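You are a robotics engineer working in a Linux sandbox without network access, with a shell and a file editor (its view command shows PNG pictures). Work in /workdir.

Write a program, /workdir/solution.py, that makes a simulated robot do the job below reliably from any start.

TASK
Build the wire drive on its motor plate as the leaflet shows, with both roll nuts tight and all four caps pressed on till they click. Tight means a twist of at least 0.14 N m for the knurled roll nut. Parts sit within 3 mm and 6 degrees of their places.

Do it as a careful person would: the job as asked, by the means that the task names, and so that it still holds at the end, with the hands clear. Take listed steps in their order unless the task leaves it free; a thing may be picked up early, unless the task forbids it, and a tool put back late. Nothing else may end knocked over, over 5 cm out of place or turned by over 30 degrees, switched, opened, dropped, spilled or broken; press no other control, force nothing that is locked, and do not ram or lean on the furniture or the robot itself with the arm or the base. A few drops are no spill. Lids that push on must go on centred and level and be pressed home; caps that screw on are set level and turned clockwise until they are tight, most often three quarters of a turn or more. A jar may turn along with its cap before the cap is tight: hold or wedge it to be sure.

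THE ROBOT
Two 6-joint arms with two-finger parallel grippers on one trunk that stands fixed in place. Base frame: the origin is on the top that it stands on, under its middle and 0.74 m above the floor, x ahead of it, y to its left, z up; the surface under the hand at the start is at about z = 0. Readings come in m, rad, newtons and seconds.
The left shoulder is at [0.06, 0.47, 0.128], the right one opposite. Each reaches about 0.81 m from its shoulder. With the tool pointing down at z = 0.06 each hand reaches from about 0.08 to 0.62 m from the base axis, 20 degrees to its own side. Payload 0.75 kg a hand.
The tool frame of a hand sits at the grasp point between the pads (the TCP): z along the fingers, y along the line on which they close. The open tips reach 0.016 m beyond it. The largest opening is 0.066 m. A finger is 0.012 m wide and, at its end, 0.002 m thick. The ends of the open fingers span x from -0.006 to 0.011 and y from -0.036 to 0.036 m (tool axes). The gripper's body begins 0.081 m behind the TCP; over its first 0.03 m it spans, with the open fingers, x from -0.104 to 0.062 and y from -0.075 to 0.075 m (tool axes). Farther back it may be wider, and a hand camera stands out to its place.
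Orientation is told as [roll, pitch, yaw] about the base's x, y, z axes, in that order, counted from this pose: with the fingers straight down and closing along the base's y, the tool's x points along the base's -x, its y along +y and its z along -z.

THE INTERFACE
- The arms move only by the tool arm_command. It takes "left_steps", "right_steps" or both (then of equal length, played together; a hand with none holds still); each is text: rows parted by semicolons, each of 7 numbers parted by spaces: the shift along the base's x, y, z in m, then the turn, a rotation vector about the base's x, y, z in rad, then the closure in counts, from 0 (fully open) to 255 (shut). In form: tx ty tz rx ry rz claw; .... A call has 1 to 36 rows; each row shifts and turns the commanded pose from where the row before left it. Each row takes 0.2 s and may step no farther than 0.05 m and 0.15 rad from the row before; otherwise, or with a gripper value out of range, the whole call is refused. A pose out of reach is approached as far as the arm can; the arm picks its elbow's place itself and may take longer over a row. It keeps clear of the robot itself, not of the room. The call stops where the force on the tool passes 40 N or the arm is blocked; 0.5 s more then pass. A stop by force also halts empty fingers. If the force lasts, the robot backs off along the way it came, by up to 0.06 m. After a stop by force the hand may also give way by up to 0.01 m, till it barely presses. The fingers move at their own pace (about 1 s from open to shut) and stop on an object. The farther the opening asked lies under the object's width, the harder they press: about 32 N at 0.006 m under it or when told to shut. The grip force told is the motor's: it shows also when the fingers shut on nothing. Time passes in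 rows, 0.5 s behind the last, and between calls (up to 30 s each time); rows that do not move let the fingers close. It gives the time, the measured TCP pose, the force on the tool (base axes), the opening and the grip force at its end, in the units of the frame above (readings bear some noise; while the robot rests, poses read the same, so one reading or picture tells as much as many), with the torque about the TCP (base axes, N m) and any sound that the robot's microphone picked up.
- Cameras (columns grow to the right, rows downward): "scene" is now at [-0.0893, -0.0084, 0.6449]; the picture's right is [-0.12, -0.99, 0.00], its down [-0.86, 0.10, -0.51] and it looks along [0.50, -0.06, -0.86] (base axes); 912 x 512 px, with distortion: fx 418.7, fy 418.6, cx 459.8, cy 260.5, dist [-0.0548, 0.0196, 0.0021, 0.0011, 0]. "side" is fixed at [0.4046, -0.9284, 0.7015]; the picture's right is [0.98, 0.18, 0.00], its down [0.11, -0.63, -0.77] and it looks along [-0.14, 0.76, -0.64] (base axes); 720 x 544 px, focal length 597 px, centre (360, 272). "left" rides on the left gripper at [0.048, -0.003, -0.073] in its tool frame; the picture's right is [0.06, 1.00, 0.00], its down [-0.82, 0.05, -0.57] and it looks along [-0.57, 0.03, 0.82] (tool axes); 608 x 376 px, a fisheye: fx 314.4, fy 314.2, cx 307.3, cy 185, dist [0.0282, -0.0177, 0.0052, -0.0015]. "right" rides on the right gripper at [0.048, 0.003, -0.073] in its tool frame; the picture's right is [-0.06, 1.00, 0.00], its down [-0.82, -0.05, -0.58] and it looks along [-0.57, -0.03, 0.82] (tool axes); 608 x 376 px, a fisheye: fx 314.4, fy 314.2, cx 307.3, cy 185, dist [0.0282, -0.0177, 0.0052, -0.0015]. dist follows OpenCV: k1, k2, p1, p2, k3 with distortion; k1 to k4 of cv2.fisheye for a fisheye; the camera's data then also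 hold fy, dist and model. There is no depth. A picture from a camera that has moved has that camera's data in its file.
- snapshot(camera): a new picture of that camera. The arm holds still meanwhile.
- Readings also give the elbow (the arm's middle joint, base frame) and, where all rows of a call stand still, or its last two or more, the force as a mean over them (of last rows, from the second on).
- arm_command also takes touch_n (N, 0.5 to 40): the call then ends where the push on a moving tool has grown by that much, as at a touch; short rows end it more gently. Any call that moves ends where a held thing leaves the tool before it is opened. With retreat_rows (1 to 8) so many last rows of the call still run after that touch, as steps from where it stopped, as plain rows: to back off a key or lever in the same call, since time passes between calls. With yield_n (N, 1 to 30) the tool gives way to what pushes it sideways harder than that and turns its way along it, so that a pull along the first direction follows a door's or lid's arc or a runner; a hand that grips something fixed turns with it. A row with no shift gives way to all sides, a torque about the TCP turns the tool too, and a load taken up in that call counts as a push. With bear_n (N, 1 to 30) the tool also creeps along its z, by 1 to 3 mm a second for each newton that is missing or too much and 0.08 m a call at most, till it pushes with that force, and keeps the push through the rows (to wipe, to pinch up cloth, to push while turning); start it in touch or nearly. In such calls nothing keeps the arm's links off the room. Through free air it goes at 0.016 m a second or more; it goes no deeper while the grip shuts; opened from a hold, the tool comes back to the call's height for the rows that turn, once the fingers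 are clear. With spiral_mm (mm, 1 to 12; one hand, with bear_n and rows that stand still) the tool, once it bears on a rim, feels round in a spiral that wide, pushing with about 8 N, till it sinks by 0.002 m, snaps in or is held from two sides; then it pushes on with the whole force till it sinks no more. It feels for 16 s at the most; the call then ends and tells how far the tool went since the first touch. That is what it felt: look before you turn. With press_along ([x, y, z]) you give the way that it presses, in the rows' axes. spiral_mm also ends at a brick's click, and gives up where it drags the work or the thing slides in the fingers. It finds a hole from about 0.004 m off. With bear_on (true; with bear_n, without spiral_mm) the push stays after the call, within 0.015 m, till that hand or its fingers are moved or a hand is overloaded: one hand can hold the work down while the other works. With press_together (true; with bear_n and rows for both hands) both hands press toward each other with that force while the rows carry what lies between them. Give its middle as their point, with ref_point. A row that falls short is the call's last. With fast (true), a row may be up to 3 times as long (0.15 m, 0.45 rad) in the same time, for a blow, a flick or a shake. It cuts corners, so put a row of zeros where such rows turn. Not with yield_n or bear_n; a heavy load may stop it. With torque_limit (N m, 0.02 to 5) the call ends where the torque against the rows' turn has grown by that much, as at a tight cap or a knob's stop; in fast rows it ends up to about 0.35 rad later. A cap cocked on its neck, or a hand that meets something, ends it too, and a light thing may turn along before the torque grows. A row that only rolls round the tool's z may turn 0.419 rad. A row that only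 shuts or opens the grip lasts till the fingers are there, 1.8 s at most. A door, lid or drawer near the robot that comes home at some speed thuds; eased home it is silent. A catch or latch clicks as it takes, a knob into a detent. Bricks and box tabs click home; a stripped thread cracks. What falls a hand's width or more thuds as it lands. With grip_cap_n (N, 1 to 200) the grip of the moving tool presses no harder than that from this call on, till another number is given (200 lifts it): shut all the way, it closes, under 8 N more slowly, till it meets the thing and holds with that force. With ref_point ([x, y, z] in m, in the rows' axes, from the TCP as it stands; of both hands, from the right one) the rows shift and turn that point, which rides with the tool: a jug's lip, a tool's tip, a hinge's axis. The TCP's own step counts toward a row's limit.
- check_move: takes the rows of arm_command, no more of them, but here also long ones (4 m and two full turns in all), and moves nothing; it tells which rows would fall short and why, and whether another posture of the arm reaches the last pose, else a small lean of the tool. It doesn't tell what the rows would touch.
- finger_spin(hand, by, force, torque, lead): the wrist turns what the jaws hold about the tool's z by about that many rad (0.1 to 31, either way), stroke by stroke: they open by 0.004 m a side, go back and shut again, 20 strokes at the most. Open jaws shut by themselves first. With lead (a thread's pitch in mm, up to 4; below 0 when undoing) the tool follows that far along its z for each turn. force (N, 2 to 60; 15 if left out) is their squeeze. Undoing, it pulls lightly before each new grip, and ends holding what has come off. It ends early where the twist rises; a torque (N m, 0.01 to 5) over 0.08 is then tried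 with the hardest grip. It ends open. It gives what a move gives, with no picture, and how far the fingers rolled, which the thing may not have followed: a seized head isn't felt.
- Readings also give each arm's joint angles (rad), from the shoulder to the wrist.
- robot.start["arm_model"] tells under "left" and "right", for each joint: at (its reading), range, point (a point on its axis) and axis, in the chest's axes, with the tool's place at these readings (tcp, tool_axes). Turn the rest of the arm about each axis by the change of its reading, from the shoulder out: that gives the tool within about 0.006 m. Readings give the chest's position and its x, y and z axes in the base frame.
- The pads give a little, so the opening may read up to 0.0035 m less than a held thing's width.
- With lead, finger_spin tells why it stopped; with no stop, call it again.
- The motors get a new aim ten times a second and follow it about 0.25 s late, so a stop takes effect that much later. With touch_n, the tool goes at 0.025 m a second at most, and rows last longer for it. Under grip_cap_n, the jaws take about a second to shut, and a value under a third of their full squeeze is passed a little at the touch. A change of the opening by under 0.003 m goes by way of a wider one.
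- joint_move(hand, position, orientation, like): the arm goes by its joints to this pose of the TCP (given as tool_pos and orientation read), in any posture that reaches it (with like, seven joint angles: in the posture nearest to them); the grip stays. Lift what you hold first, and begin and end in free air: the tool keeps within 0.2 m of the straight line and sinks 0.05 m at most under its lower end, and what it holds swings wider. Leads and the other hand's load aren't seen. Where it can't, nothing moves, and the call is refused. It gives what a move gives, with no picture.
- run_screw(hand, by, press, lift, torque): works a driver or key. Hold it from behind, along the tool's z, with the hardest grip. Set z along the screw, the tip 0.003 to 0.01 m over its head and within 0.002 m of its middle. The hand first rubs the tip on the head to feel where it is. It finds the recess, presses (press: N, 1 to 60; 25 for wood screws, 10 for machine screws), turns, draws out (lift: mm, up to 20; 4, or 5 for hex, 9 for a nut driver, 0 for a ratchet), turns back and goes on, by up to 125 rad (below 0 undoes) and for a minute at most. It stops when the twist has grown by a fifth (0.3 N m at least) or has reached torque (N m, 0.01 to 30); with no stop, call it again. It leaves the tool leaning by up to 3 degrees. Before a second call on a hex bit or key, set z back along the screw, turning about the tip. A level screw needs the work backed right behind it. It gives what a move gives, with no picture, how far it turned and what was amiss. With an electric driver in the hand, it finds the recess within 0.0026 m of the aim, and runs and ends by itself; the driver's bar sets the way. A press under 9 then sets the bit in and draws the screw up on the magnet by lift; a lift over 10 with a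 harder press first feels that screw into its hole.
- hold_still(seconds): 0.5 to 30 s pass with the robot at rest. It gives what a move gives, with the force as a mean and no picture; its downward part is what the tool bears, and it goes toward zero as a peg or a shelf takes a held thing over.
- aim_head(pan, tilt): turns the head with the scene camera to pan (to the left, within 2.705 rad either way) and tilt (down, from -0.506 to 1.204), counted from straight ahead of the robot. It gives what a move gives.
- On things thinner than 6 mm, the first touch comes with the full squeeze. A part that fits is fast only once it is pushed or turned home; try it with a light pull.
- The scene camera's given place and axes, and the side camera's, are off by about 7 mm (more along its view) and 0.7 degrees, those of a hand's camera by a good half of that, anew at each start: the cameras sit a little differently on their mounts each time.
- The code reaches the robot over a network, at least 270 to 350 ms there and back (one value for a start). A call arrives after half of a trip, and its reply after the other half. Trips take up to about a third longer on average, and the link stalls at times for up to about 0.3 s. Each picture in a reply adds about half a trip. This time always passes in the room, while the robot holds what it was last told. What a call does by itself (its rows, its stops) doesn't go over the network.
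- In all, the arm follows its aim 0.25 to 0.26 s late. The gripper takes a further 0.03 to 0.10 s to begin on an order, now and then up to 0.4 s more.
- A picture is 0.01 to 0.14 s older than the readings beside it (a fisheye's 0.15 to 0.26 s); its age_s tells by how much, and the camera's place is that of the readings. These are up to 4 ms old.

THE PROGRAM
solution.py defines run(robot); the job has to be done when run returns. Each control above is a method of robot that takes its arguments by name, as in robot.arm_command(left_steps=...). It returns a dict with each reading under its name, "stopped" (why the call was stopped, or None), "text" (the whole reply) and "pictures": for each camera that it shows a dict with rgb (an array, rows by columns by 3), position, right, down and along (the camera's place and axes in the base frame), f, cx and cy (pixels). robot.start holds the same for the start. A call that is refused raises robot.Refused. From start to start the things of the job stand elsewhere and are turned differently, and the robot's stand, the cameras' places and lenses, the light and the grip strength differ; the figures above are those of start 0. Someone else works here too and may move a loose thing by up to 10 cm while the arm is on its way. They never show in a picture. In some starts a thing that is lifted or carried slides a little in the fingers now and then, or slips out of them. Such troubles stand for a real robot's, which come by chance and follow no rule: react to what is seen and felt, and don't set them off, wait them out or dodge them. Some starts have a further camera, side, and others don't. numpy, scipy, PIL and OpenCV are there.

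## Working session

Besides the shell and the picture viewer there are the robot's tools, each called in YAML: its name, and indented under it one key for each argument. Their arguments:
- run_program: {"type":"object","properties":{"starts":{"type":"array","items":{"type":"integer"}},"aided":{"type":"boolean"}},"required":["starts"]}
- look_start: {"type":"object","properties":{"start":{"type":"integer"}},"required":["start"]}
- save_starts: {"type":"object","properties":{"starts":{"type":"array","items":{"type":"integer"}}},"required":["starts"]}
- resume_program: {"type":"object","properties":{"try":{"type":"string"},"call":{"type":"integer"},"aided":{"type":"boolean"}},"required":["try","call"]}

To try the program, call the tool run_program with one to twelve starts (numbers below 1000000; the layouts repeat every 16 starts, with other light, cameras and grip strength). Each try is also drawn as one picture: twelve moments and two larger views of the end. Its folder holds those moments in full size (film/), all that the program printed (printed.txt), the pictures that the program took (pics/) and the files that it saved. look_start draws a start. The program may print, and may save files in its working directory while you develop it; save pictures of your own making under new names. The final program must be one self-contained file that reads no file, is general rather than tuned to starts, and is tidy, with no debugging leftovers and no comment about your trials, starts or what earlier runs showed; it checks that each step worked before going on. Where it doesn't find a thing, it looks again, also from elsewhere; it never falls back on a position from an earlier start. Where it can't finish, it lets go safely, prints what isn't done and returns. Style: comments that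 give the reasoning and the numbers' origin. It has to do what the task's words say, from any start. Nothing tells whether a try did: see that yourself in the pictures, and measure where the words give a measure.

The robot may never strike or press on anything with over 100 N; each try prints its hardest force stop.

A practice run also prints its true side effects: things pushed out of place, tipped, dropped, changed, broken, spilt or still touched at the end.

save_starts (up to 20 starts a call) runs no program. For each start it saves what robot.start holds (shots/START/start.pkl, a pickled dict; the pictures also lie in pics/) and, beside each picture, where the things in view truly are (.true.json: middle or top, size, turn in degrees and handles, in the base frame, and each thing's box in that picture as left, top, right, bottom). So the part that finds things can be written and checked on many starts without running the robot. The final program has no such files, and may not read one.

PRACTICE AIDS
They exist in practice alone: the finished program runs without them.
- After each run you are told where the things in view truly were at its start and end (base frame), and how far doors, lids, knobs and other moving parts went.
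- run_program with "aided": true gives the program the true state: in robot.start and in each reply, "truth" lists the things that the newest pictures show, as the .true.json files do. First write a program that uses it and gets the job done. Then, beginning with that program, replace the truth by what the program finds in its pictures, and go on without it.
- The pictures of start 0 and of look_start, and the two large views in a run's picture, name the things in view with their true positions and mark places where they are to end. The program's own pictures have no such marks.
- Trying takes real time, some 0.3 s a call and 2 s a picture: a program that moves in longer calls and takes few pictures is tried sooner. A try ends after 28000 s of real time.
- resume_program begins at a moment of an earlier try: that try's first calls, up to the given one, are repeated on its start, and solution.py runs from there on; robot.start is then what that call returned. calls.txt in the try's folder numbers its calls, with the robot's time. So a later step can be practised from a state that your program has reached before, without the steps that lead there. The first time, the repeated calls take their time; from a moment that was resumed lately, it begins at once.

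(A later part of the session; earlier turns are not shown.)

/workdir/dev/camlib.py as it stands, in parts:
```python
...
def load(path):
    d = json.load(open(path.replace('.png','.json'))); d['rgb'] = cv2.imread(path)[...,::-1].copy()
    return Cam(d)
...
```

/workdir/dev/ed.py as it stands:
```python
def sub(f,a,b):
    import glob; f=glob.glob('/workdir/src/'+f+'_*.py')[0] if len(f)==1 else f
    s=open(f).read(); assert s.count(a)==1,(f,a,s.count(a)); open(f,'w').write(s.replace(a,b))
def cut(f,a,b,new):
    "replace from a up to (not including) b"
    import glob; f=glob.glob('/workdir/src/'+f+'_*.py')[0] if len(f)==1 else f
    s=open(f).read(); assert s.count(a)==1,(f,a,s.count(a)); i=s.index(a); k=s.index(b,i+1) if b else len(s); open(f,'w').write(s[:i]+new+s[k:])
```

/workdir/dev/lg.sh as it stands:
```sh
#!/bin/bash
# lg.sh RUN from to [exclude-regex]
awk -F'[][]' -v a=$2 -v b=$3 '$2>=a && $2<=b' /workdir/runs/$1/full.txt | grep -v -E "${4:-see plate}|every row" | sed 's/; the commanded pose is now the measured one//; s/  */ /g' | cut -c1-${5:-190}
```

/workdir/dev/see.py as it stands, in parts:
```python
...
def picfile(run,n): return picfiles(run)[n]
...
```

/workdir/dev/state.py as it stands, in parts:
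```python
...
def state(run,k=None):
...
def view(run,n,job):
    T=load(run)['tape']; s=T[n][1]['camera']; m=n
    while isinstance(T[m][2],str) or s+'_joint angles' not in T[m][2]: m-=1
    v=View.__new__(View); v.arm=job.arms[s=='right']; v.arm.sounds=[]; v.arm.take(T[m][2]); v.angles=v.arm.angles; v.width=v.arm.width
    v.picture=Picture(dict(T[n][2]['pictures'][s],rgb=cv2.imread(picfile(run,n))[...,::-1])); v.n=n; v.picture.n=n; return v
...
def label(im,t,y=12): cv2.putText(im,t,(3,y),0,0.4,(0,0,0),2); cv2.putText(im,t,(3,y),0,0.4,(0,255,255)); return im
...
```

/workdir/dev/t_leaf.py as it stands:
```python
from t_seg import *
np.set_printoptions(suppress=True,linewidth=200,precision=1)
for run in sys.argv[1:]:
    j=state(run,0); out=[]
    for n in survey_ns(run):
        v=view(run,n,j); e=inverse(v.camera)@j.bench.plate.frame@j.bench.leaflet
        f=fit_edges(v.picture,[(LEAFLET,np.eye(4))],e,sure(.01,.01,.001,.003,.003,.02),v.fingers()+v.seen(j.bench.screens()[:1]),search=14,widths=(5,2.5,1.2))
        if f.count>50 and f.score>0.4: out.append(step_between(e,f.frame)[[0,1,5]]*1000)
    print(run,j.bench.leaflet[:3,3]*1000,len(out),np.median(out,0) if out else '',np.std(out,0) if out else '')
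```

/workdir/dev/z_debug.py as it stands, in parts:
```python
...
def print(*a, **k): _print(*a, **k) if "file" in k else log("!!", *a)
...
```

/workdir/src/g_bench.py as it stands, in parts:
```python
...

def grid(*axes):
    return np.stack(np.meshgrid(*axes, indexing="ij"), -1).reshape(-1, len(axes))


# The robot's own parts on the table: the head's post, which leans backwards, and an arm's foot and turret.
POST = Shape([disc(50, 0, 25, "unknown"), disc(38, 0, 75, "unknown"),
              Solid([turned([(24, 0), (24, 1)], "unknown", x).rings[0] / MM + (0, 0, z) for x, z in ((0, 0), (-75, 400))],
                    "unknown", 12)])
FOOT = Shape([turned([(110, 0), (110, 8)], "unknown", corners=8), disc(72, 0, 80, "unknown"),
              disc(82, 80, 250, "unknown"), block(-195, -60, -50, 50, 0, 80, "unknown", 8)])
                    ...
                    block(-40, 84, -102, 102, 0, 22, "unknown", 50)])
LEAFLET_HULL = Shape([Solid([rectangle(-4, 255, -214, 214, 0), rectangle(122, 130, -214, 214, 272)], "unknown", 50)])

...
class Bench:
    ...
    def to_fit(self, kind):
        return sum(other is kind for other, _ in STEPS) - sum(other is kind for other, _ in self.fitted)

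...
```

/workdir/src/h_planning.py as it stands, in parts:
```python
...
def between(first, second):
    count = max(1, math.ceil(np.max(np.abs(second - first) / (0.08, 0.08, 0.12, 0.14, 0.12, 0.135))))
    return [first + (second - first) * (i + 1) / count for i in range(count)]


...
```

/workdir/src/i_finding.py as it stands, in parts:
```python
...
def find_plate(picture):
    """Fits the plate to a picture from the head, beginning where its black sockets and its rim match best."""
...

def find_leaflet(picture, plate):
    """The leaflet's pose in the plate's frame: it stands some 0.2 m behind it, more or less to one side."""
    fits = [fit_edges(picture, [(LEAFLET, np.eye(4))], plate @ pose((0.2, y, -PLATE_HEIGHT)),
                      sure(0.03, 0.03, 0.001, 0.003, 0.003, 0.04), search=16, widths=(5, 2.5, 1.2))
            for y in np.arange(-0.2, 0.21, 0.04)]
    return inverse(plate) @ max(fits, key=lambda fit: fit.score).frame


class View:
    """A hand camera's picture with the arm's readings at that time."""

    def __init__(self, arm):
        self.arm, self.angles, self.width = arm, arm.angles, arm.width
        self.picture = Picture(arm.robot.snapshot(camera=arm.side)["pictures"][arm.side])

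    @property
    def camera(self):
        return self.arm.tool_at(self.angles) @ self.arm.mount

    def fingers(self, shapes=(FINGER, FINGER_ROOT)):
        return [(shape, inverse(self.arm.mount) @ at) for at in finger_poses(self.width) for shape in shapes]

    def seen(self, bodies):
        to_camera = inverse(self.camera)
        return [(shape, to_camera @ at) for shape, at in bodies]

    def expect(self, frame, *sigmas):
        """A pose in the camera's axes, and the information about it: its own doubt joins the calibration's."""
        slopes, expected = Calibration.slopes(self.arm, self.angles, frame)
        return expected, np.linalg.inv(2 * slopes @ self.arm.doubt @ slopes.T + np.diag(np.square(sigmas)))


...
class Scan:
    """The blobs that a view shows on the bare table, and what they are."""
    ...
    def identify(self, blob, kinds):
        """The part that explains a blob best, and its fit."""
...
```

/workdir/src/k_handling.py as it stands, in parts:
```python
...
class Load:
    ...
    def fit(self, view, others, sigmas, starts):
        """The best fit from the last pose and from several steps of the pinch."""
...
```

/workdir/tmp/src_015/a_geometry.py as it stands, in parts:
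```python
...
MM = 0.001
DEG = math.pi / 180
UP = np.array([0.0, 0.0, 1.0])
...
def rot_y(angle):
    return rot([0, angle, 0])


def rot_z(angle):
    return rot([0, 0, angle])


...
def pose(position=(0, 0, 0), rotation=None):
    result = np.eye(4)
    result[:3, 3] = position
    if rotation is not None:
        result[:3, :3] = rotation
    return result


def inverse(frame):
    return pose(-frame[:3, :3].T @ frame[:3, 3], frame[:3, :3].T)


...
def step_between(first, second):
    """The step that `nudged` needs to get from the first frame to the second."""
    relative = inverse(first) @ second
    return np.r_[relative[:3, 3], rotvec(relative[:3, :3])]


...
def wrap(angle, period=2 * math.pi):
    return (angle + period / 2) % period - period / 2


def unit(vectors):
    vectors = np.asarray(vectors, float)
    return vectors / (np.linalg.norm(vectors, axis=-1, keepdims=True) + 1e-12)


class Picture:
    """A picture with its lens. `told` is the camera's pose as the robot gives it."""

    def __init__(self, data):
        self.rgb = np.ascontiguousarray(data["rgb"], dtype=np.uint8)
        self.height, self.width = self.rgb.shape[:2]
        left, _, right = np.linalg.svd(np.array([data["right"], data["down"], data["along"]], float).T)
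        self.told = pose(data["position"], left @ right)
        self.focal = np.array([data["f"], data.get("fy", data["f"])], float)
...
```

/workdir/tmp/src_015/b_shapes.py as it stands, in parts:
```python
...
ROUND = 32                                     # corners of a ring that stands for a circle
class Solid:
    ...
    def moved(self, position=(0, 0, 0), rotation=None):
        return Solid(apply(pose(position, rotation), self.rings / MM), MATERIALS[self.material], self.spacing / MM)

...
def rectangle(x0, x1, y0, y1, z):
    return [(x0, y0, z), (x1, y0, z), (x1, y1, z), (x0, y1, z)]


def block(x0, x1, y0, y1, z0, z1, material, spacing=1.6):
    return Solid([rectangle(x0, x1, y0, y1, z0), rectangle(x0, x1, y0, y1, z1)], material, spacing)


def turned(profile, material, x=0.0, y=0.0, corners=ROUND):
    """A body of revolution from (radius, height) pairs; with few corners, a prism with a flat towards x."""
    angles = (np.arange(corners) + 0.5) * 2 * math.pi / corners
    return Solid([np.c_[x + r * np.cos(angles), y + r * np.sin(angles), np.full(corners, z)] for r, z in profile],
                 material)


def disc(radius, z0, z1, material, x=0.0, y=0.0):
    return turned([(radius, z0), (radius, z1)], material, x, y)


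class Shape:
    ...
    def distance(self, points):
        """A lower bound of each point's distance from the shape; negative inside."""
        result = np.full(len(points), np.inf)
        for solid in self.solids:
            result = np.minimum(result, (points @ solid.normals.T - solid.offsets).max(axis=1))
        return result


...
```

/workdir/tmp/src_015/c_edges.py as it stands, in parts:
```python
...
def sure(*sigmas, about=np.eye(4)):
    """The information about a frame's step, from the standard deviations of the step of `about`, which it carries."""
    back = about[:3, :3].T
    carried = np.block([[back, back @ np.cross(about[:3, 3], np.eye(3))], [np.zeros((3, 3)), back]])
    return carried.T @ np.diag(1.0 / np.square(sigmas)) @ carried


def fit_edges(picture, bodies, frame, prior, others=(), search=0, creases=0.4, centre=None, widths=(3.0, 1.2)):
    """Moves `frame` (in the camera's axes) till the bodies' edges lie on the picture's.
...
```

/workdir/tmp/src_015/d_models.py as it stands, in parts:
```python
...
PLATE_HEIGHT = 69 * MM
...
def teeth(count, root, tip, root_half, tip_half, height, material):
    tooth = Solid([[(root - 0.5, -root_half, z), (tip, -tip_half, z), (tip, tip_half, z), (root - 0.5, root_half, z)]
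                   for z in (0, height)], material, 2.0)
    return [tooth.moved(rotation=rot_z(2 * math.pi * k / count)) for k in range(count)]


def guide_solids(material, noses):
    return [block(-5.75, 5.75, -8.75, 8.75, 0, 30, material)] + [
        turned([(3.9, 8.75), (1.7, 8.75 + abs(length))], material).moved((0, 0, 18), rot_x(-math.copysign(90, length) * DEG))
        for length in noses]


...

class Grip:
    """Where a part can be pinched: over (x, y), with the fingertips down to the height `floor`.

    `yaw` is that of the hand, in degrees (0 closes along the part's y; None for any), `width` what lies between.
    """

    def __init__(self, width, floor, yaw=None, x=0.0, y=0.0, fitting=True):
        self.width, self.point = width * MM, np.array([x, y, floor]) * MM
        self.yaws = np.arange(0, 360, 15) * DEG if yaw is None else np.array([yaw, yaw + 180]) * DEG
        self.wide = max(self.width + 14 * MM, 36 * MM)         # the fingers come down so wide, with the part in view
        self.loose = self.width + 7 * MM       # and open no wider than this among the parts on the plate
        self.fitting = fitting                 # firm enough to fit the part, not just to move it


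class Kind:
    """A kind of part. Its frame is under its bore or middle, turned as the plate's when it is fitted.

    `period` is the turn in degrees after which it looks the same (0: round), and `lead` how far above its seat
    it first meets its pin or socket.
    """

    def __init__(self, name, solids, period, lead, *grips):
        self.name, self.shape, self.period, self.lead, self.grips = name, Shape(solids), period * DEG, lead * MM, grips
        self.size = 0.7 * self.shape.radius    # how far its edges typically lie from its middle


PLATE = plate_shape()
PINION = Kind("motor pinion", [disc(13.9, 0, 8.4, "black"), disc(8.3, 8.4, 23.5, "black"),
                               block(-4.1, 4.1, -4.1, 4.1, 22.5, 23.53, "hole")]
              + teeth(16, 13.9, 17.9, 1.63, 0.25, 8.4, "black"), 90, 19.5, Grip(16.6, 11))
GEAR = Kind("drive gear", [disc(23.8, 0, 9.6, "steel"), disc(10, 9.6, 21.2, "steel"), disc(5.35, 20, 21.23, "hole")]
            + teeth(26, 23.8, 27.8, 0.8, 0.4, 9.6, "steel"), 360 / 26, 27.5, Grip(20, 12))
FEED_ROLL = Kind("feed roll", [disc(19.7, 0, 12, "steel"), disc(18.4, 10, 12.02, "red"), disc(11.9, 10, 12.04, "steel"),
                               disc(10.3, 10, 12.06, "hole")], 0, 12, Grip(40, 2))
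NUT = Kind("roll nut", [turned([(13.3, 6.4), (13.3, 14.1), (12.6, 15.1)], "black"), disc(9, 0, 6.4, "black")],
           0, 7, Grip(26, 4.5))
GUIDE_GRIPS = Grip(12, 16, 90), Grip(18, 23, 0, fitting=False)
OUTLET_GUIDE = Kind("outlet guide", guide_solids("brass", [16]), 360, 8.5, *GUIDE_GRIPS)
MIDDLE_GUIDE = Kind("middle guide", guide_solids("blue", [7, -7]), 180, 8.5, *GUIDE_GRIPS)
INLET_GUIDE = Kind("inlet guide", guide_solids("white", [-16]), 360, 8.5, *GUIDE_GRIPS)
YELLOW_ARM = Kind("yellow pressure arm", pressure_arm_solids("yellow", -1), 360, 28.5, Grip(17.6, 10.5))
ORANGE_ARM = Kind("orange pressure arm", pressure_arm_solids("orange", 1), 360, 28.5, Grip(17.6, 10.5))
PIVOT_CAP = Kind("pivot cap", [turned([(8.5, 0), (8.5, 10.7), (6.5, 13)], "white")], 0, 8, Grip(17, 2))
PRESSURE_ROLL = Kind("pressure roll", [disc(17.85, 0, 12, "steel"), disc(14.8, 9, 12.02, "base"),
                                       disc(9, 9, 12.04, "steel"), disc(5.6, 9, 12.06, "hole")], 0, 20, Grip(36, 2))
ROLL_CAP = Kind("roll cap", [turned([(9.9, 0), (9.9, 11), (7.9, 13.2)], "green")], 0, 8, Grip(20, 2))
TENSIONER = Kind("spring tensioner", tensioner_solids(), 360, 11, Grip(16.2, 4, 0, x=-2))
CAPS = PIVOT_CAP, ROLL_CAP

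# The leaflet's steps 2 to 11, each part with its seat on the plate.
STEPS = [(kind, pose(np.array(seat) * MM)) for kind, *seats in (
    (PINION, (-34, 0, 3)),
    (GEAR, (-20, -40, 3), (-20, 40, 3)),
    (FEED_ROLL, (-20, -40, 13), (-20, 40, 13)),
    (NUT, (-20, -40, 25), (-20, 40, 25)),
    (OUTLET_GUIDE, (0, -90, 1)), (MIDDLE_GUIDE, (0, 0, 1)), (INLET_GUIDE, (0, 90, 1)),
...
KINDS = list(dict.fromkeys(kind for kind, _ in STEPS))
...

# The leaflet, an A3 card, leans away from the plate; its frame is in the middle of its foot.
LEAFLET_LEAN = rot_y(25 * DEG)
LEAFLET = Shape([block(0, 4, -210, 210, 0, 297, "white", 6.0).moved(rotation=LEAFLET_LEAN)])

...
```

View /workdir/tmp/a.png

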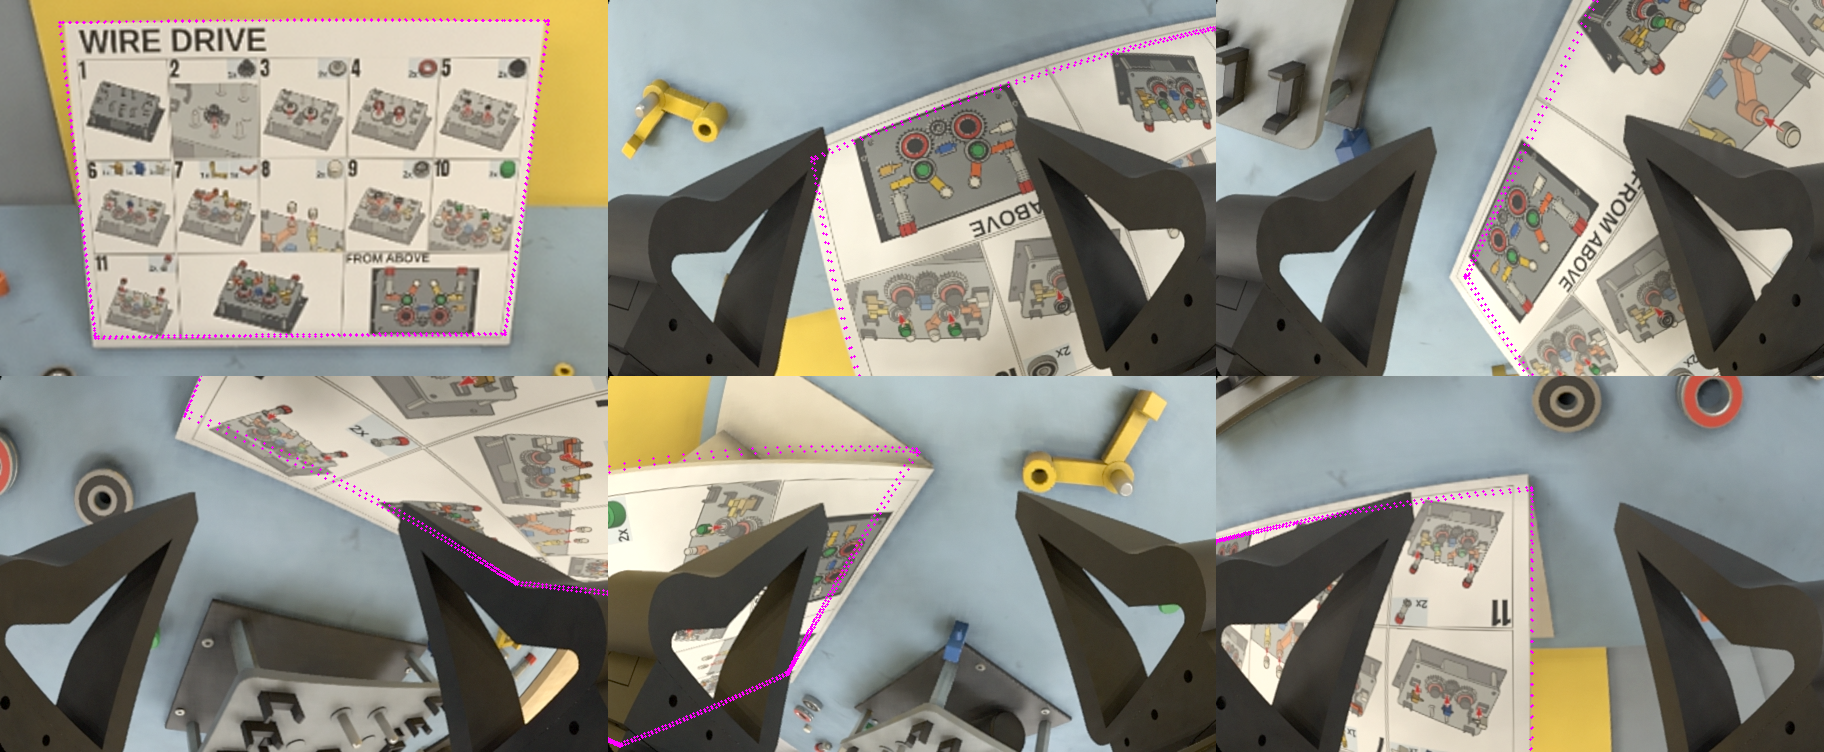

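```bash
cd /workdir/dev; cat > t_leaf3.py <<'E'
from t_seg import *
np.set_printoptions(suppress=True,linewidth=200,precision=2)
D=[]
for s in (13,1,3,4,7,8,10,15):
    run='015_start%d'%s; j=state(run,0); T=load(run)['tape']; n=[i for i,t in enumerate(T) if t[0]=='snapshot' and t[1]['camera']=='scene'][-1]
    P=Picture(dict(T[n][2]['pictures']['scene'],rgb=cv2.imread(picfile(run,n))[...,::-1])); D.append((P,find_plate(P).frame,j.bench.leaflet)); load.cache_clear()
for L in (297,303,309,315):
  for lean in (22,25,28):
    S=Shape([block(0,4,-210,210,0,L,"white",6.0).moved(rotation=rot_y(lean*DEG))]); R=[]
    for P,F,l in D:
        f=max((fit_edges(P,[(S,np.eye(4))],F@l@pose((dx,0,0)),sure(0.03,0.03,0.001,0.003,0.003,0.04),widths=(3,2,1.2)) for dx in (-.012,-.006,0)),key=lambda f:f.score)
        R.append((f.score,step_between(F@l,f.frame)[0]*1000))
    R=np.array(R); print(L,lean,R[:,0].mean().round(2),R[:,0],R[:,1].round())
E
python3 t_leaf3.py
```

```text
297 22 0.78 [0.73 0.77 0.79 0.82 0.75 0.78 0.82 0.78] [-1. -8. -1.  1. -0.  1.  1.  3.]
297 25 0.84 [0.8  0.8  0.84 0.86 0.84 0.83 0.89 0.83] [ 0. -7.  0.  1.  1.  1.  1.  3.]
297 28 0.82 [0.84 0.83 0.85 0.84 0.86 0.77 0.87 0.72] [-6. -3. -7.  1. -7. -4.  0. -6.]
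303 22 0.78 [0.73 0.81 0.78 0.8  0.76 0.77 0.82 0.77] [-13.  -2. -13. -13. -13. -14. -12. -10.]
303 25 0.85 [0.81 0.83 0.86 0.86 0.85 0.86 0.89 0.85] [-12.  -1. -12. -12. -12. -13. -11.  -9.]
303 28 0.94 [0.93 0.86 0.95 0.95 0.95 0.96 0.95 0.94] [-11.  -1. -11. -13. -12. -13. -12. -10.]
309 22 0.7 [0.7  0.63 0.76 0.72 0.72 0.7  0.74 0.66] [ -9. -20.  -8. -12.  -9. -11. -15. -16.]
309 25 0.72 [0.69 0.7  0.7  0.72 0.75 0.71 0.81 0.69] [-15. -21. -12. -18. -12. -18. -18. -19.]
309 28 0.76 [0.85 0.62 0.82 0.66 0.82 0.67 0.87 0.77] [-17.  -4. -18. -13. -19. -13. -21. -18.]
315 22 0.51 [0.51 0.39 0.53 0.54 0.53 0.53 0.62 0.48] [-28.  -4. -29. -35. -33. -34. -33. -37.]
315 25 0.45 [0.37 0.41 0.43 0.43 0.42 0.53 0.6  0.41] [-12.  -4. -12. -12. -12. -37. -38. -10.]
315 28 0.59 [0.48 0.61 0.5  0.65 0.5  0.67 0.66 0.66] [-12.  -4. -12. -13. -12. -13. -12. -11.]
```

```bash
cd /workdir/dev; sed -i 's/for L in (297,303,309,315)/for L in (300,302,304)/; s/for lean in (22,25,28)/for lean in (28,30,32)/' t_leaf3.py; python3 t_leaf3.py
```

```text
300 28 0.91 [0.87 0.92 0.9  0.91 0.91 0.9  0.95 0.93] [-13.  -3. -13. -14. -14. -14. -13. -11.]
300 30 0.97 [0.97 0.99 0.98 0.97 0.98 0.96 0.97 0.98] [-14.  -4. -15. -16. -15. -16. -15. -13.]
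300 32 0.93 [0.96 0.95 0.94 0.92 0.91 0.92 0.89 0.93] [-16.  -6. -16. -17. -16. -18. -15. -15.]
302 28 0.95 [0.93 0.91 0.95 0.95 0.95 0.96 0.96 0.96] [-12.  -2. -12. -13. -13. -14. -12. -10.]
302 30 0.96 [0.98 0.93 0.97 0.96 0.97 0.97 0.95 0.96] [-13.  -3. -14. -15. -14. -16. -14. -12.]
302 32 0.87 [0.89 0.86 0.85 0.87 0.84 0.88 0.9  0.86] [-14.  -5. -14. -16. -12. -16. -12. -13.]
304 28 0.9 [0.92 0.76 0.93 0.92 0.93 0.94 0.93 0.91] [-10.  -2. -11. -12. -11. -13. -11. -10.]
304 30 0.86 [0.89 0.73 0.87 0.88 0.86 0.91 0.88 0.86] [-13.  -4. -14. -14. -14. -15. -14. -13.]
304 32 0.87 [0.89 0.82 0.91 0.9  0.9  0.89 0.88 0.76] [-10. -10. -10. -12. -11. -13. -11. -10.]
```

```bash
cd /workdir/dev; python3 - <<'E'
from ed import *
sub('d','''# The leaflet, an A3 card, leans''','''# The leaflet is a card that leans''')
sub('d','rot_y(25 * DEG)','rot_y(30 * DEG)'); sub('d','0, 297, "white"','0, 300, "white"')
sub('g','rectangle(-4, 255, -214, 214, 0), rectangle(122, 130, -214, 214, 272)','rectangle(-4, 270, -214, 214, 0), rectangle(146, 156, -214, 214, 263)')
cut('i','def find_leaflet','class View','''def find_leaflet(picture, plate):
    """The leaflet's pose in the plate's frame: it stands some 0.2 m behind it, more or less to one side."""
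    def best_fit(starts, search):
        return max((fit_edges(picture, [(LEAFLET, np.eye(4))], start, sure(0.03, 0.03, 0.001, 0.003, 0.003, 0.04),
                              search=search, widths=(4, 2.5, 1.2)) for start in starts), key=lambda fit: fit.score).frame

    rough = best_fit([plate @ pose((0.19, y, -PLATE_HEIGHT)) for y in np.arange(-0.2, 0.21, 0.04)], 16)
    # A printed frame runs 10 mm inside the card's edge and may have caught the fit.
    return inverse(plate) @ best_fit([rough @ pose((x * MM, 0, 0)) for x in (-14, -7, 0, 7)], 0)


''')
E
python3 t_leaf.py 015_start13 015_start1 015_start3 015_start4 015_start7 015_start8 015_start10 015_start9 015_start11 015_start12; cat t_seg.py | head -20; ./lg.sh 015_start10 524 560 "see plate" 110
```

```text
015_start13 [190.6 -24.5 -65.9] 5 [ 1.7  2.7 -1.7] [1.1 9.2 1.4]
015_start1 [193.2   1.2 -66.9] 3 [0.4 1.4 2.1] [1.2 5.1 0. ]
015_start3 [193.9  76.6 -65.6] 5 [1.4 0.7 1.9] [1.5 3.5 1.6]
015_start4 [191.7  -1.  -65.9] 4 [ 1.3  0.8 -6.2] [1.8 2.5 1.1]
015_start7 [199.9 -15.8 -65.5] 3 [ 1.6 -4.1 -2.9] [0.9 3.3 2.6]
015_start8 [190.1  14.4 -65. ] 5 [ 1.4 -2.4 -0.9] [0.7 5.1 1.3]
015_start10 [201.1  -9.6 -65.7] 3 [ 0.1  1.6 -3.7] [0.8 2.8 1.9]
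015_start9 [200.8 -50.  -66. ] 4 [0.1 1.5 0.1] [0.9 1.4 0.9]
015_start11 [196.4   6.8 -66.5] 4 [ 2.1 -0.5 -1.5] [1.5 1.7 0.5]
015_start12 [200.4  -4.3 -67. ] 4 [ 1.5  4.5 -8.7] [2.3 4.2 3.5]
from state import *
import re,time
def survey_ns(run,k=45):
    return [int(x) for x in re.findall(r'\[(\d+)\] survey',open(f'/workdir/runs/{run}/full.txt').read()) if int(x)<200][:k]
def bare(v,bench,step=4):
    arm=v.arm; camera=v.camera
    rows, columns = (np.arange(step / 2 - 0.5, size, step) for size in (arm.lens.height, arm.lens.width))
    rays = arm.lens.rays(grid(rows, columns)[:, ::-1])
    hidden=cast(v.seen(bench.screens())+v.fingers([FINGER_HULL]),rays)[0]
    distance = camera[2, 3] / np.maximum(-rays @ camera[2, :3], 1e-6)
    p=apply(inverse(bench.plate.frame)@camera,rays*distance[:,None])
    ok=(distance<hidden)&(distance<3*camera[2,3])&(np.abs(p[:,0]-0.02)<0.385)&(np.abs(p[:,1])<0.685)
    return cv2.resize(ok.reshape(len(rows),len(columns)).astype('u1'),None,fx=step,fy=step,interpolation=cv2.INTER_NEAREST)
def ball(r): return cv2.getStructuringElement(cv2.MORPH_ELLIPSE,(2*r+1,2*r+1))
if __name__=='__main__':
  ims=[]
  for run,ns in (('011_start1',(55,58,61,93)),('011_start3',(55,84)),('011_start4',(58,91)),('011_start5',(58,64,85,79))):
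    j=state(run,0)
    for n in ns:
        v=view(run,n,j); t=time.time(); b=bare(v,j.bench); t1=time.time()-t
[525] see seated roll nut 0.74 77 [-0.1 0.1 0.1 0.1 2.7 0. ]
[525] checkpoint 6
[525] ## roll nut [ 0.415 -0.015] right cost 2.9 lean 0 final t=920 real=1336 cpu=119
[528] gone roll nut [ 0.415 -0.015]
[528] found inlet guide [0.277 0.078] 0.50 cut []
[528] !! Setback: the roll nut is no longer where it was
[533] survey left 13
[536] found roll nut [ 0.417 -0.014] 0.54 []
[536] survey left 14
[536] ## roll nut [ 0.416 -0.016] right cost 6.6 lean 0 final t=956 real=1366 cpu=126
[542] gone roll nut [ 0.416 -0.016]
[542] !! Setback: the roll nut is no longer where it was
[548] survey left 13
[551] found roll nut [ 0.415 -0.014] 0.55 []
[551] survey left 14
[551] ## roll nut [ 0.415 -0.016] right cost 8.6 lean 0 final t=1008 real=1403 cpu=133
[556] gone roll nut [ 0.415 -0.016]
[556] !! Setback: the roll nut is no longer where it was
```

```bash
cd /workdir/dev; cat > t_scan.py <<'E'
"t_scan.py RUN state n n ... -> masks"
from state import *
ims=[]; a=sys.argv[1:]
while a:
    x=a.pop(0)
    if '_start' in x: run=x; j=state(run,int(a.pop(0))); continue
    v=view(run,int(x),j); s=Scan(v,j.bench); im=gam(v.picture.rgb[...,::-1]).copy()
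    cv2.drawContours(im,cv2.findContours(s.bare,cv2.RETR_LIST,1)[0],-1,(0,255,0)); cv2.drawContours(im,cv2.findContours((s.labels>0).view('u1'),cv2.RETR_LIST,1)[0],-1,(255,0,255))
    for b in s.blobs:
        p,f=s.identify(b,[k for k in KINDS if j.bench.to_fit(k)]); cv2.putText(im,'%s %.2f'%(p.kind.name[:9],p.score),tuple(int(q) for q in s.boxes[b,:2]),0,0.45,(0,0,200))
    ims.append(label(im,x))
plot.grid(ims,3,'/workdir/tmp/a.png')
E
python3 t_scan.py 015_start10 6 528 542 556 015_start13 0 89 101 75 && echo ok
```

```text
ok
```

View /workdir/tmp/a.png

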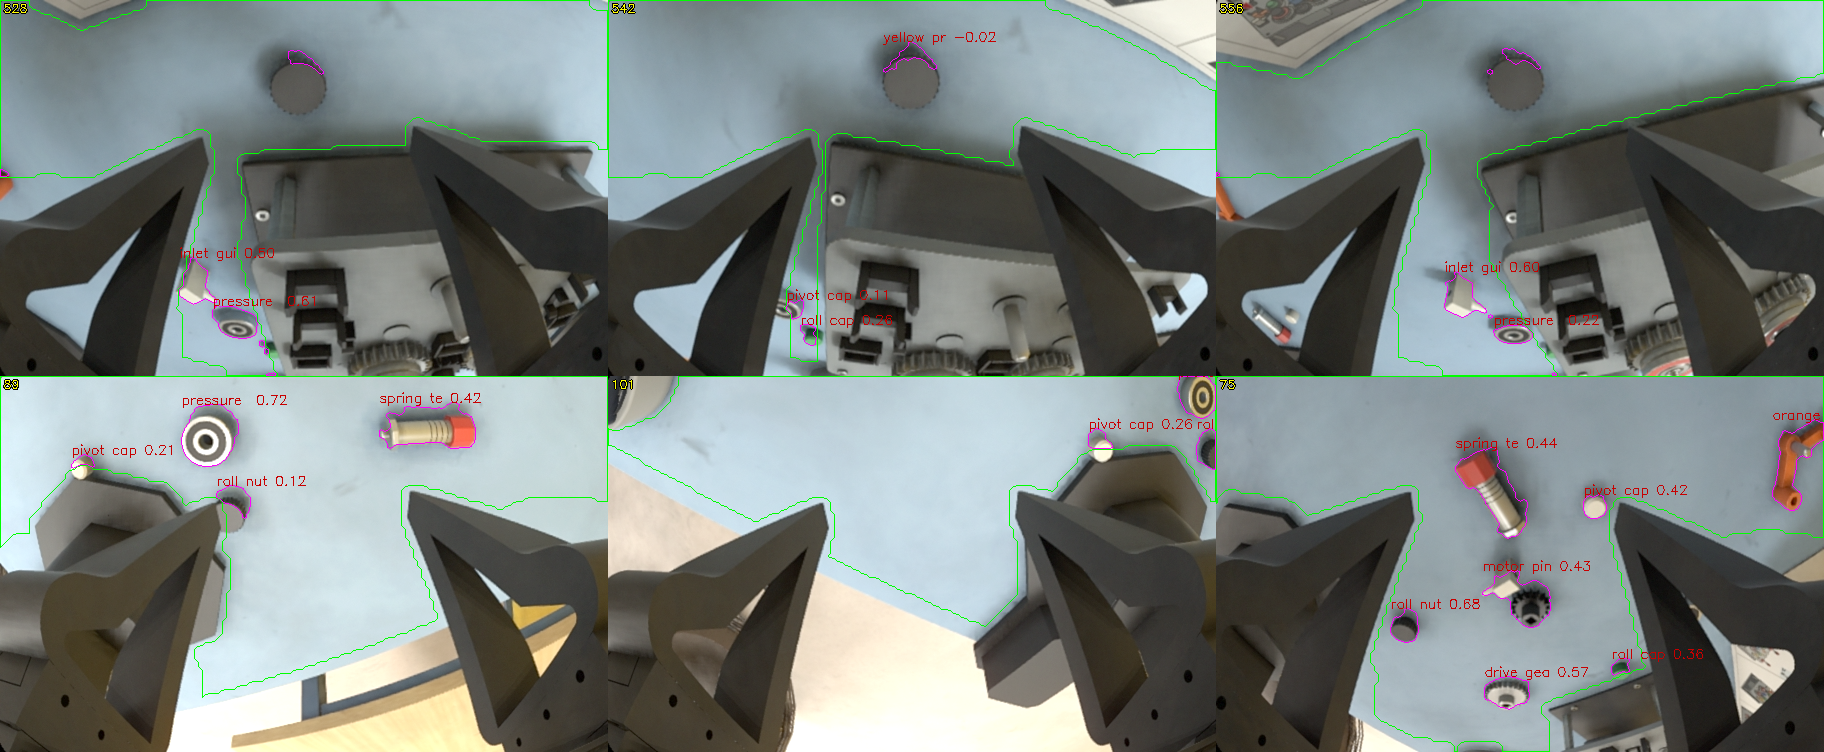

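```bash
cd /workdir/dev; python3 - <<'E'
from ed import *
sub('g','''def grid(*axes):
    return np.stack(np.meshgrid(*axes, indexing="ij"), -1).reshape(-1, len(axes))


''','')
sub('a','''class Picture:''','''def grid(*axes):
    return np.stack(np.meshgrid(*axes, indexing="ij"), -1).reshape(-1, len(axes))


def angle_between(first, second):
    return np.arccos(np.clip(np.sum(first * second, axis=-1), -1, 1))


class Picture:''')
sub('a','import re\n','import re\nfrom functools import cached_property\n')
sub('d','''        self.size = 0.7 * self.shape.radius    # how far its edges typically lie from its middle
''','''        self.size = 0.7 * self.shape.radius    # how far its edges typically lie from its middle

    def resting(self, turn):
        """Its pose when it is turned so, touches the table and has its middle over the origin."""
        return pose((*-(turn @ self.shape.centre)[:2], -np.min(self.shape.corners @ turn[2])), turn)

    @cached_property
    def levers(self):
        """Its corners, counted from its centre of mass."""
        points = grid(*np.linspace(self.shape.corners.min(axis=0), self.shape.corners.max(axis=0), 25).T)
        return self.shape.corners - points[self.shape.distance(points) < 0].mean(axis=0)

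    def toppled(self, ups):
        """Which of its own directions point up in the end, when it is let go on the table with `ups` pointing up."""
        for step in np.geomspace(0.06, 0.003, 200):
            lever = self.levers[np.argmin(ups @ self.levers.T, axis=1)]
            ups = unit(ups + step * unit(lever - ups * np.sum(lever * ups, axis=1, keepdims=True)))
        return ups

    @cached_property
    def lies(self):
        """The poses in which it may lie after a fall, the upright one first."""
        ups = self.toppled(unit(np.random.default_rng(0).normal(size=(300, 3))))
        bearings = np.arctan2(ups[:, 1], ups[:, 0])
        bearings = wrap(bearings + 0.2, self.period) - 0.2 if self.period > 3 else 0 * bearings
        turns = [np.eye(3)]
        for tilt, bearing in zip(angle_between(ups, UP), bearings):
            turn = rot_y(-tilt) @ rot_z(-bearing)
            if min(angle_between(turn[2], other[2]) for other in turns) > 8 * DEG:
                turns.append(turn)
        return [self.resting(turn) for turn in turns]
''')
E
cat > t_lies.py <<'E'
from state import *
import time
for k in KINDS:
    t=time.time(); L=k.lies; ups=k.toppled(unit(np.random.default_rng(1).normal(size=(1000,3)))); tl=angle_between(ups,UP)
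    print(k.name,'%.1fs'%(time.time()-t),[(round(angle_between(l[2,:3],UP)/DEG),round(math.atan2(l[2,1],l[2,0])/DEG),int(np.sum(angle_between(ups,l[2,:3])<0.07 if k.period>3 else abs(tl-angle_between(l[2,:3],UP))<.07)/10)) for l in L])
E
python3 t_lies.py
```

```text
motor pinion 0.6s [(0, 0, 27), (122, 0, 65), (180, 0, 7)]
drive gear 0.6s [(0, 0, 36), (180, 0, 47), (90, 0, 16)]
feed roll 0.4s [(0, 0, 33), (180, 0, 37), (90, 0, 28)]
roll nut 0.2s [(0, 0, 15), (56, 0, 23), (180, 0, 33), (90, 0, 27)]
outlet guide 0.1s [(0, 0, 5), (45, -90, 3), (90, 0, 34), (90, -180, 34), (90, 90, 11), (180, 136, 6), (147, -90, 2), (90, 10, 0)]
middle guide 0.1s [(0, 0, 5), (67, -90, 3), (90, 0, 39), (180, -90, 6), (124, -90, 2), (86, 39, 0)]
inlet guide 0.1s [(0, 0, 5), (90, -90, 11), (90, 0, 35), (90, -180, 32), (45, 90, 3), (90, -43, 0), (180, -15, 6), (147, 90, 3), (90, -157, 0), (90, -101, 0)]
yellow pressure arm 0.2s [(0, 0, 30), (105, 10, 5), (90, 151, 14), (105, 150, 0), (90, 13, 4), (90, -65, 14), (166, 148, 22), (103, -61, 1), (137, -68, 0), (53, 150, 0), (73, 151, 0), (160, -83, 0), (31, 151, 0), (125, 150, 0), (28, -65, 0), (40, 151, 0), (146, 149, 0)]
orange pressure arm 0.4s [(0, 0, 30), (90, 65, 16), (90, -151, 15), (90, -13, 4), (99, 63, 2), (72, -151, 0), (166, -147, 22), (105, -10, 4), (28, -151, 0), (13, 64, 0), (156, -149, 0), (33, 65, 0), (118, -150, 0), (107, -150, 0), (12, -150, 0), (129, -150, 0)]
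pivot cap 0.1s [(0, 0, 19), (90, 0, 50), (131, 0, 14), (180, 0, 16)]
pressure roll 0.3s [(0, 0, 32), (180, 0, 36), (90, 0, 30)]
roll cap 0.1s [(0, 0, 21), (90, 0, 45), (180, 0, 32)]
spring tensioner 0.2s [(0, 0, 10), (45, -90, 9), (135, 90, 11), (90, -90, 9), (180, 91, 12), (135, -90, 8), (90, 90, 10), (90, 180, 3), (45, 90, 8), (30, -90, 0), (153, -90, 0), (13, -90, 1), (70, 90, 0), (124, -90, 0), (59, -90, 0), (102, -90, 0), (159, 90, 0), (54, 90, 0), (79, -90, 0), (122, 90, 0), (16, 90, 0), (114, 90, 0), (116, -90, 0), (150, 90, 0), (100, 90, 0), (33, 90, 0)]
```

```bash
cd /workdir/dev; python3 - <<'E'
from ed import *
sub('d','np.geomspace(0.06, 0.003, 200)','np.linspace(0.05, 0.001, 600)')
cut('d','        ups = self.toppled(unit','\n\nPLATE = ','''        ups = self.toppled(unit(np.random.default_rng(0).normal(size=(400, 3))))
        bearings = np.arctan2(ups[:, 1], ups[:, 0]) * (self.period > 3)
        turns = np.array([rot_y(-tilt) @ rot_z(-bearing) for tilt, bearing in zip(angle_between(ups, UP), bearings)])
        lies = [np.eye(4)]
        for turn in turns:
            likely = np.mean(angle_between(turn[2], turns[:, 2]) < 3 * DEG) > 0.02
            if likely and min(angle_between(turn[2], lie[2, :3]) for lie in lies) > 8 * DEG:
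                lies.append(self.resting(turn))
        return lies
''')
E
python3 t_lies.py
```

```text
motor pinion 0.8s [(0, 0, 27), (122, 0, 65), (180, 0, 7)]
drive gear 0.7s [(0, 0, 36), (180, 0, 47), (90, 0, 16)]
feed roll 0.5s [(0, 0, 33), (180, 0, 37), (90, 0, 28)]
roll nut 0.4s [(0, 0, 15), (56, 0, 23), (180, 0, 33), (90, 0, 27)]
outlet guide 0.3s [(0, 0, 5), (46, -90, 3), (90, 0, 35), (90, 180, 34), (90, 90, 12), (180, 80, 6), (147, -90, 2)]
middle guide 0.5s [(0, 0, 5), (67, -90, 3), (90, 0, 39), (90, 180, 36), (67, 90, 3), (180, 93, 6), (124, -90, 2)]
inlet guide 0.2s [(0, 0, 5), (90, -90, 12), (90, 0, 36), (90, 180, 33), (46, 90, 3), (180, 105, 6), (147, 90, 3)]
yellow pressure arm 0.6s [(0, 0, 32), (105, 10, 5), (90, 151, 15), (90, 13, 4), (90, -65, 18), (166, 148, 23)]
orange pressure arm 0.7s [(0, 0, 32), (90, 65, 18), (90, -151, 17), (90, -13, 3), (166, -148, 23), (105, -10, 4)]
pivot cap 0.5s [(0, 0, 19), (90, 0, 50), (131, 0, 14), (180, 0, 16)]
pressure roll 0.6s [(0, 0, 32), (180, 0, 36), (90, 0, 30)]
roll cap 0.3s [(0, 0, 21), (90, 0, 45), (180, 0, 32)]
spring tensioner 0.3s [(0, 0, 12), (45, -90, 11), (135, 90, 13), (90, -90, 11), (180, -1, 14), (135, -90, 11), (90, 90, 11), (90, 180, 3), (45, 90, 10)]
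```

```bash
cd /workdir/dev; cat > /tmp/e2.py <<'E'
from ed import *
# ---- models
cut('d','class Grip:','    def resting','''class Grip:
    """Where a part can be pinched: over (x, 0), with the fingertips down to the height `floor`.

    `yaw` is that of the hand, in degrees (0 closes along the part's y; None for any), `width` what lies between.
    """

    def __init__(self, width, floor, yaw=None, x=0.0, fitting=True):
        self.width, self.point = width * MM, np.array([x, 0, floor]) * MM
        self.yaws = np.arange(0, 360, 15) * DEG if yaw is None else np.array([yaw, yaw + 180]) * DEG
        self.wide = np.clip(width + 14, 36, 66) * MM           # the fingers come down so wide, with the part in view
        self.loose = self.width + 7 * MM       # and open no wider than this where room is short
        self.fitting = fitting                 # firm enough to fit the part, not just to move it


class Kind:
    """A kind of part. Its frame is under its bore or middle, turned as the plate's when it is fitted.

    `period` is the turn in degrees after which it looks the same (0: round), and `lead` how far above its seat
    it first meets its pin or socket. A `reversible` one fits as well when it has rolled over.
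    """

    def __init__(self, name, solids, period, lead, *grips, reversible=False):
        self.name, self.shape, self.grips, self.reversible = name, Shape(solids), grips, reversible
        self.period, self.lead = period * DEG, lead * MM
        self.size = 0.7 * self.shape.radius    # how far its edges typically lie from its middle

''')
cut('d','        lies = [np.eye(4)]','        return lies','''        lies = [self.resting(np.eye(3))]
        for turn in turns:
            likely = np.mean(angle_between(turn[2], turns[:, 2]) < 3 * DEG) > 0.02
            rolled_over = self.reversible and np.min(self.levers @ turn[2]) > np.min(self.levers @ UP) - 2 * MM
            if likely and not rolled_over and min(angle_between(turn[2], lie[2, :3]) for lie in lies) > 8 * DEG:
                lies.append(self.resting(turn))
''')
cut('d','PINION = Kind','FEED_ROLL = ','''PINION = Kind("motor pinion", [disc(13.9, 0, 8.4, "black"), disc(8.3, 8.4, 23.5, "black")] + bore(5.8, 0, 23.5, corners=4)
              + teeth(16, 13.9, 17.9, 1.63, 0.25, 8.4, "black"), 90, 19.5, Grip(16.6, 11), Grip(35.4, 1, fitting=False))
GEAR = Kind("drive gear", [disc(23.8, 0, 9.6, "steel"), disc(10, 9.6, 21.2, "steel")] + bore(5.35, 0, 21.2)
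            + teeth(26, 23.8, 27.8, 0.8, 0.4, 9.6, "steel"), 360 / 26, 27.5, Grip(20, 12), Grip(55.4, 1, fitting=False))
''')
sub('d','def guide_solids','''def bore(radius, *ends, corners=ROUND):
    """The dark mouths of a bore, which stand a hair proud of the faces at these heights."""
    return [turned([(radius, z - 0.03), (radius, z + 0.03)], "hole", corners=corners) for z in ends]


def guide_solids''')
E
grep -n '"hole"' ../src/d_models.py | cut -c1-80; sed -n '/def __init__(self, picture, bodies/,/pixels = picture.project/p' ../src/c_edges.py | wc -l
```

```text
59:    return [disc(8.8, 0, 21, material), disc(4.3, 18, 21.03, "hole"),
131:                               block(-4.1, 4.1, -4.1, 4.1, 22.5, 23.53, "hol
133:GEAR = Kind("drive gear", [disc(23.8, 0, 9.6, "steel"), disc(10, 9.6, 21.2, 
136:                               disc(10.3, 10, 12.06, "hole")], 0, 12, Grip(4
147:                                       disc(9, 9, 12.04, "steel"), disc(5.6,
11
```

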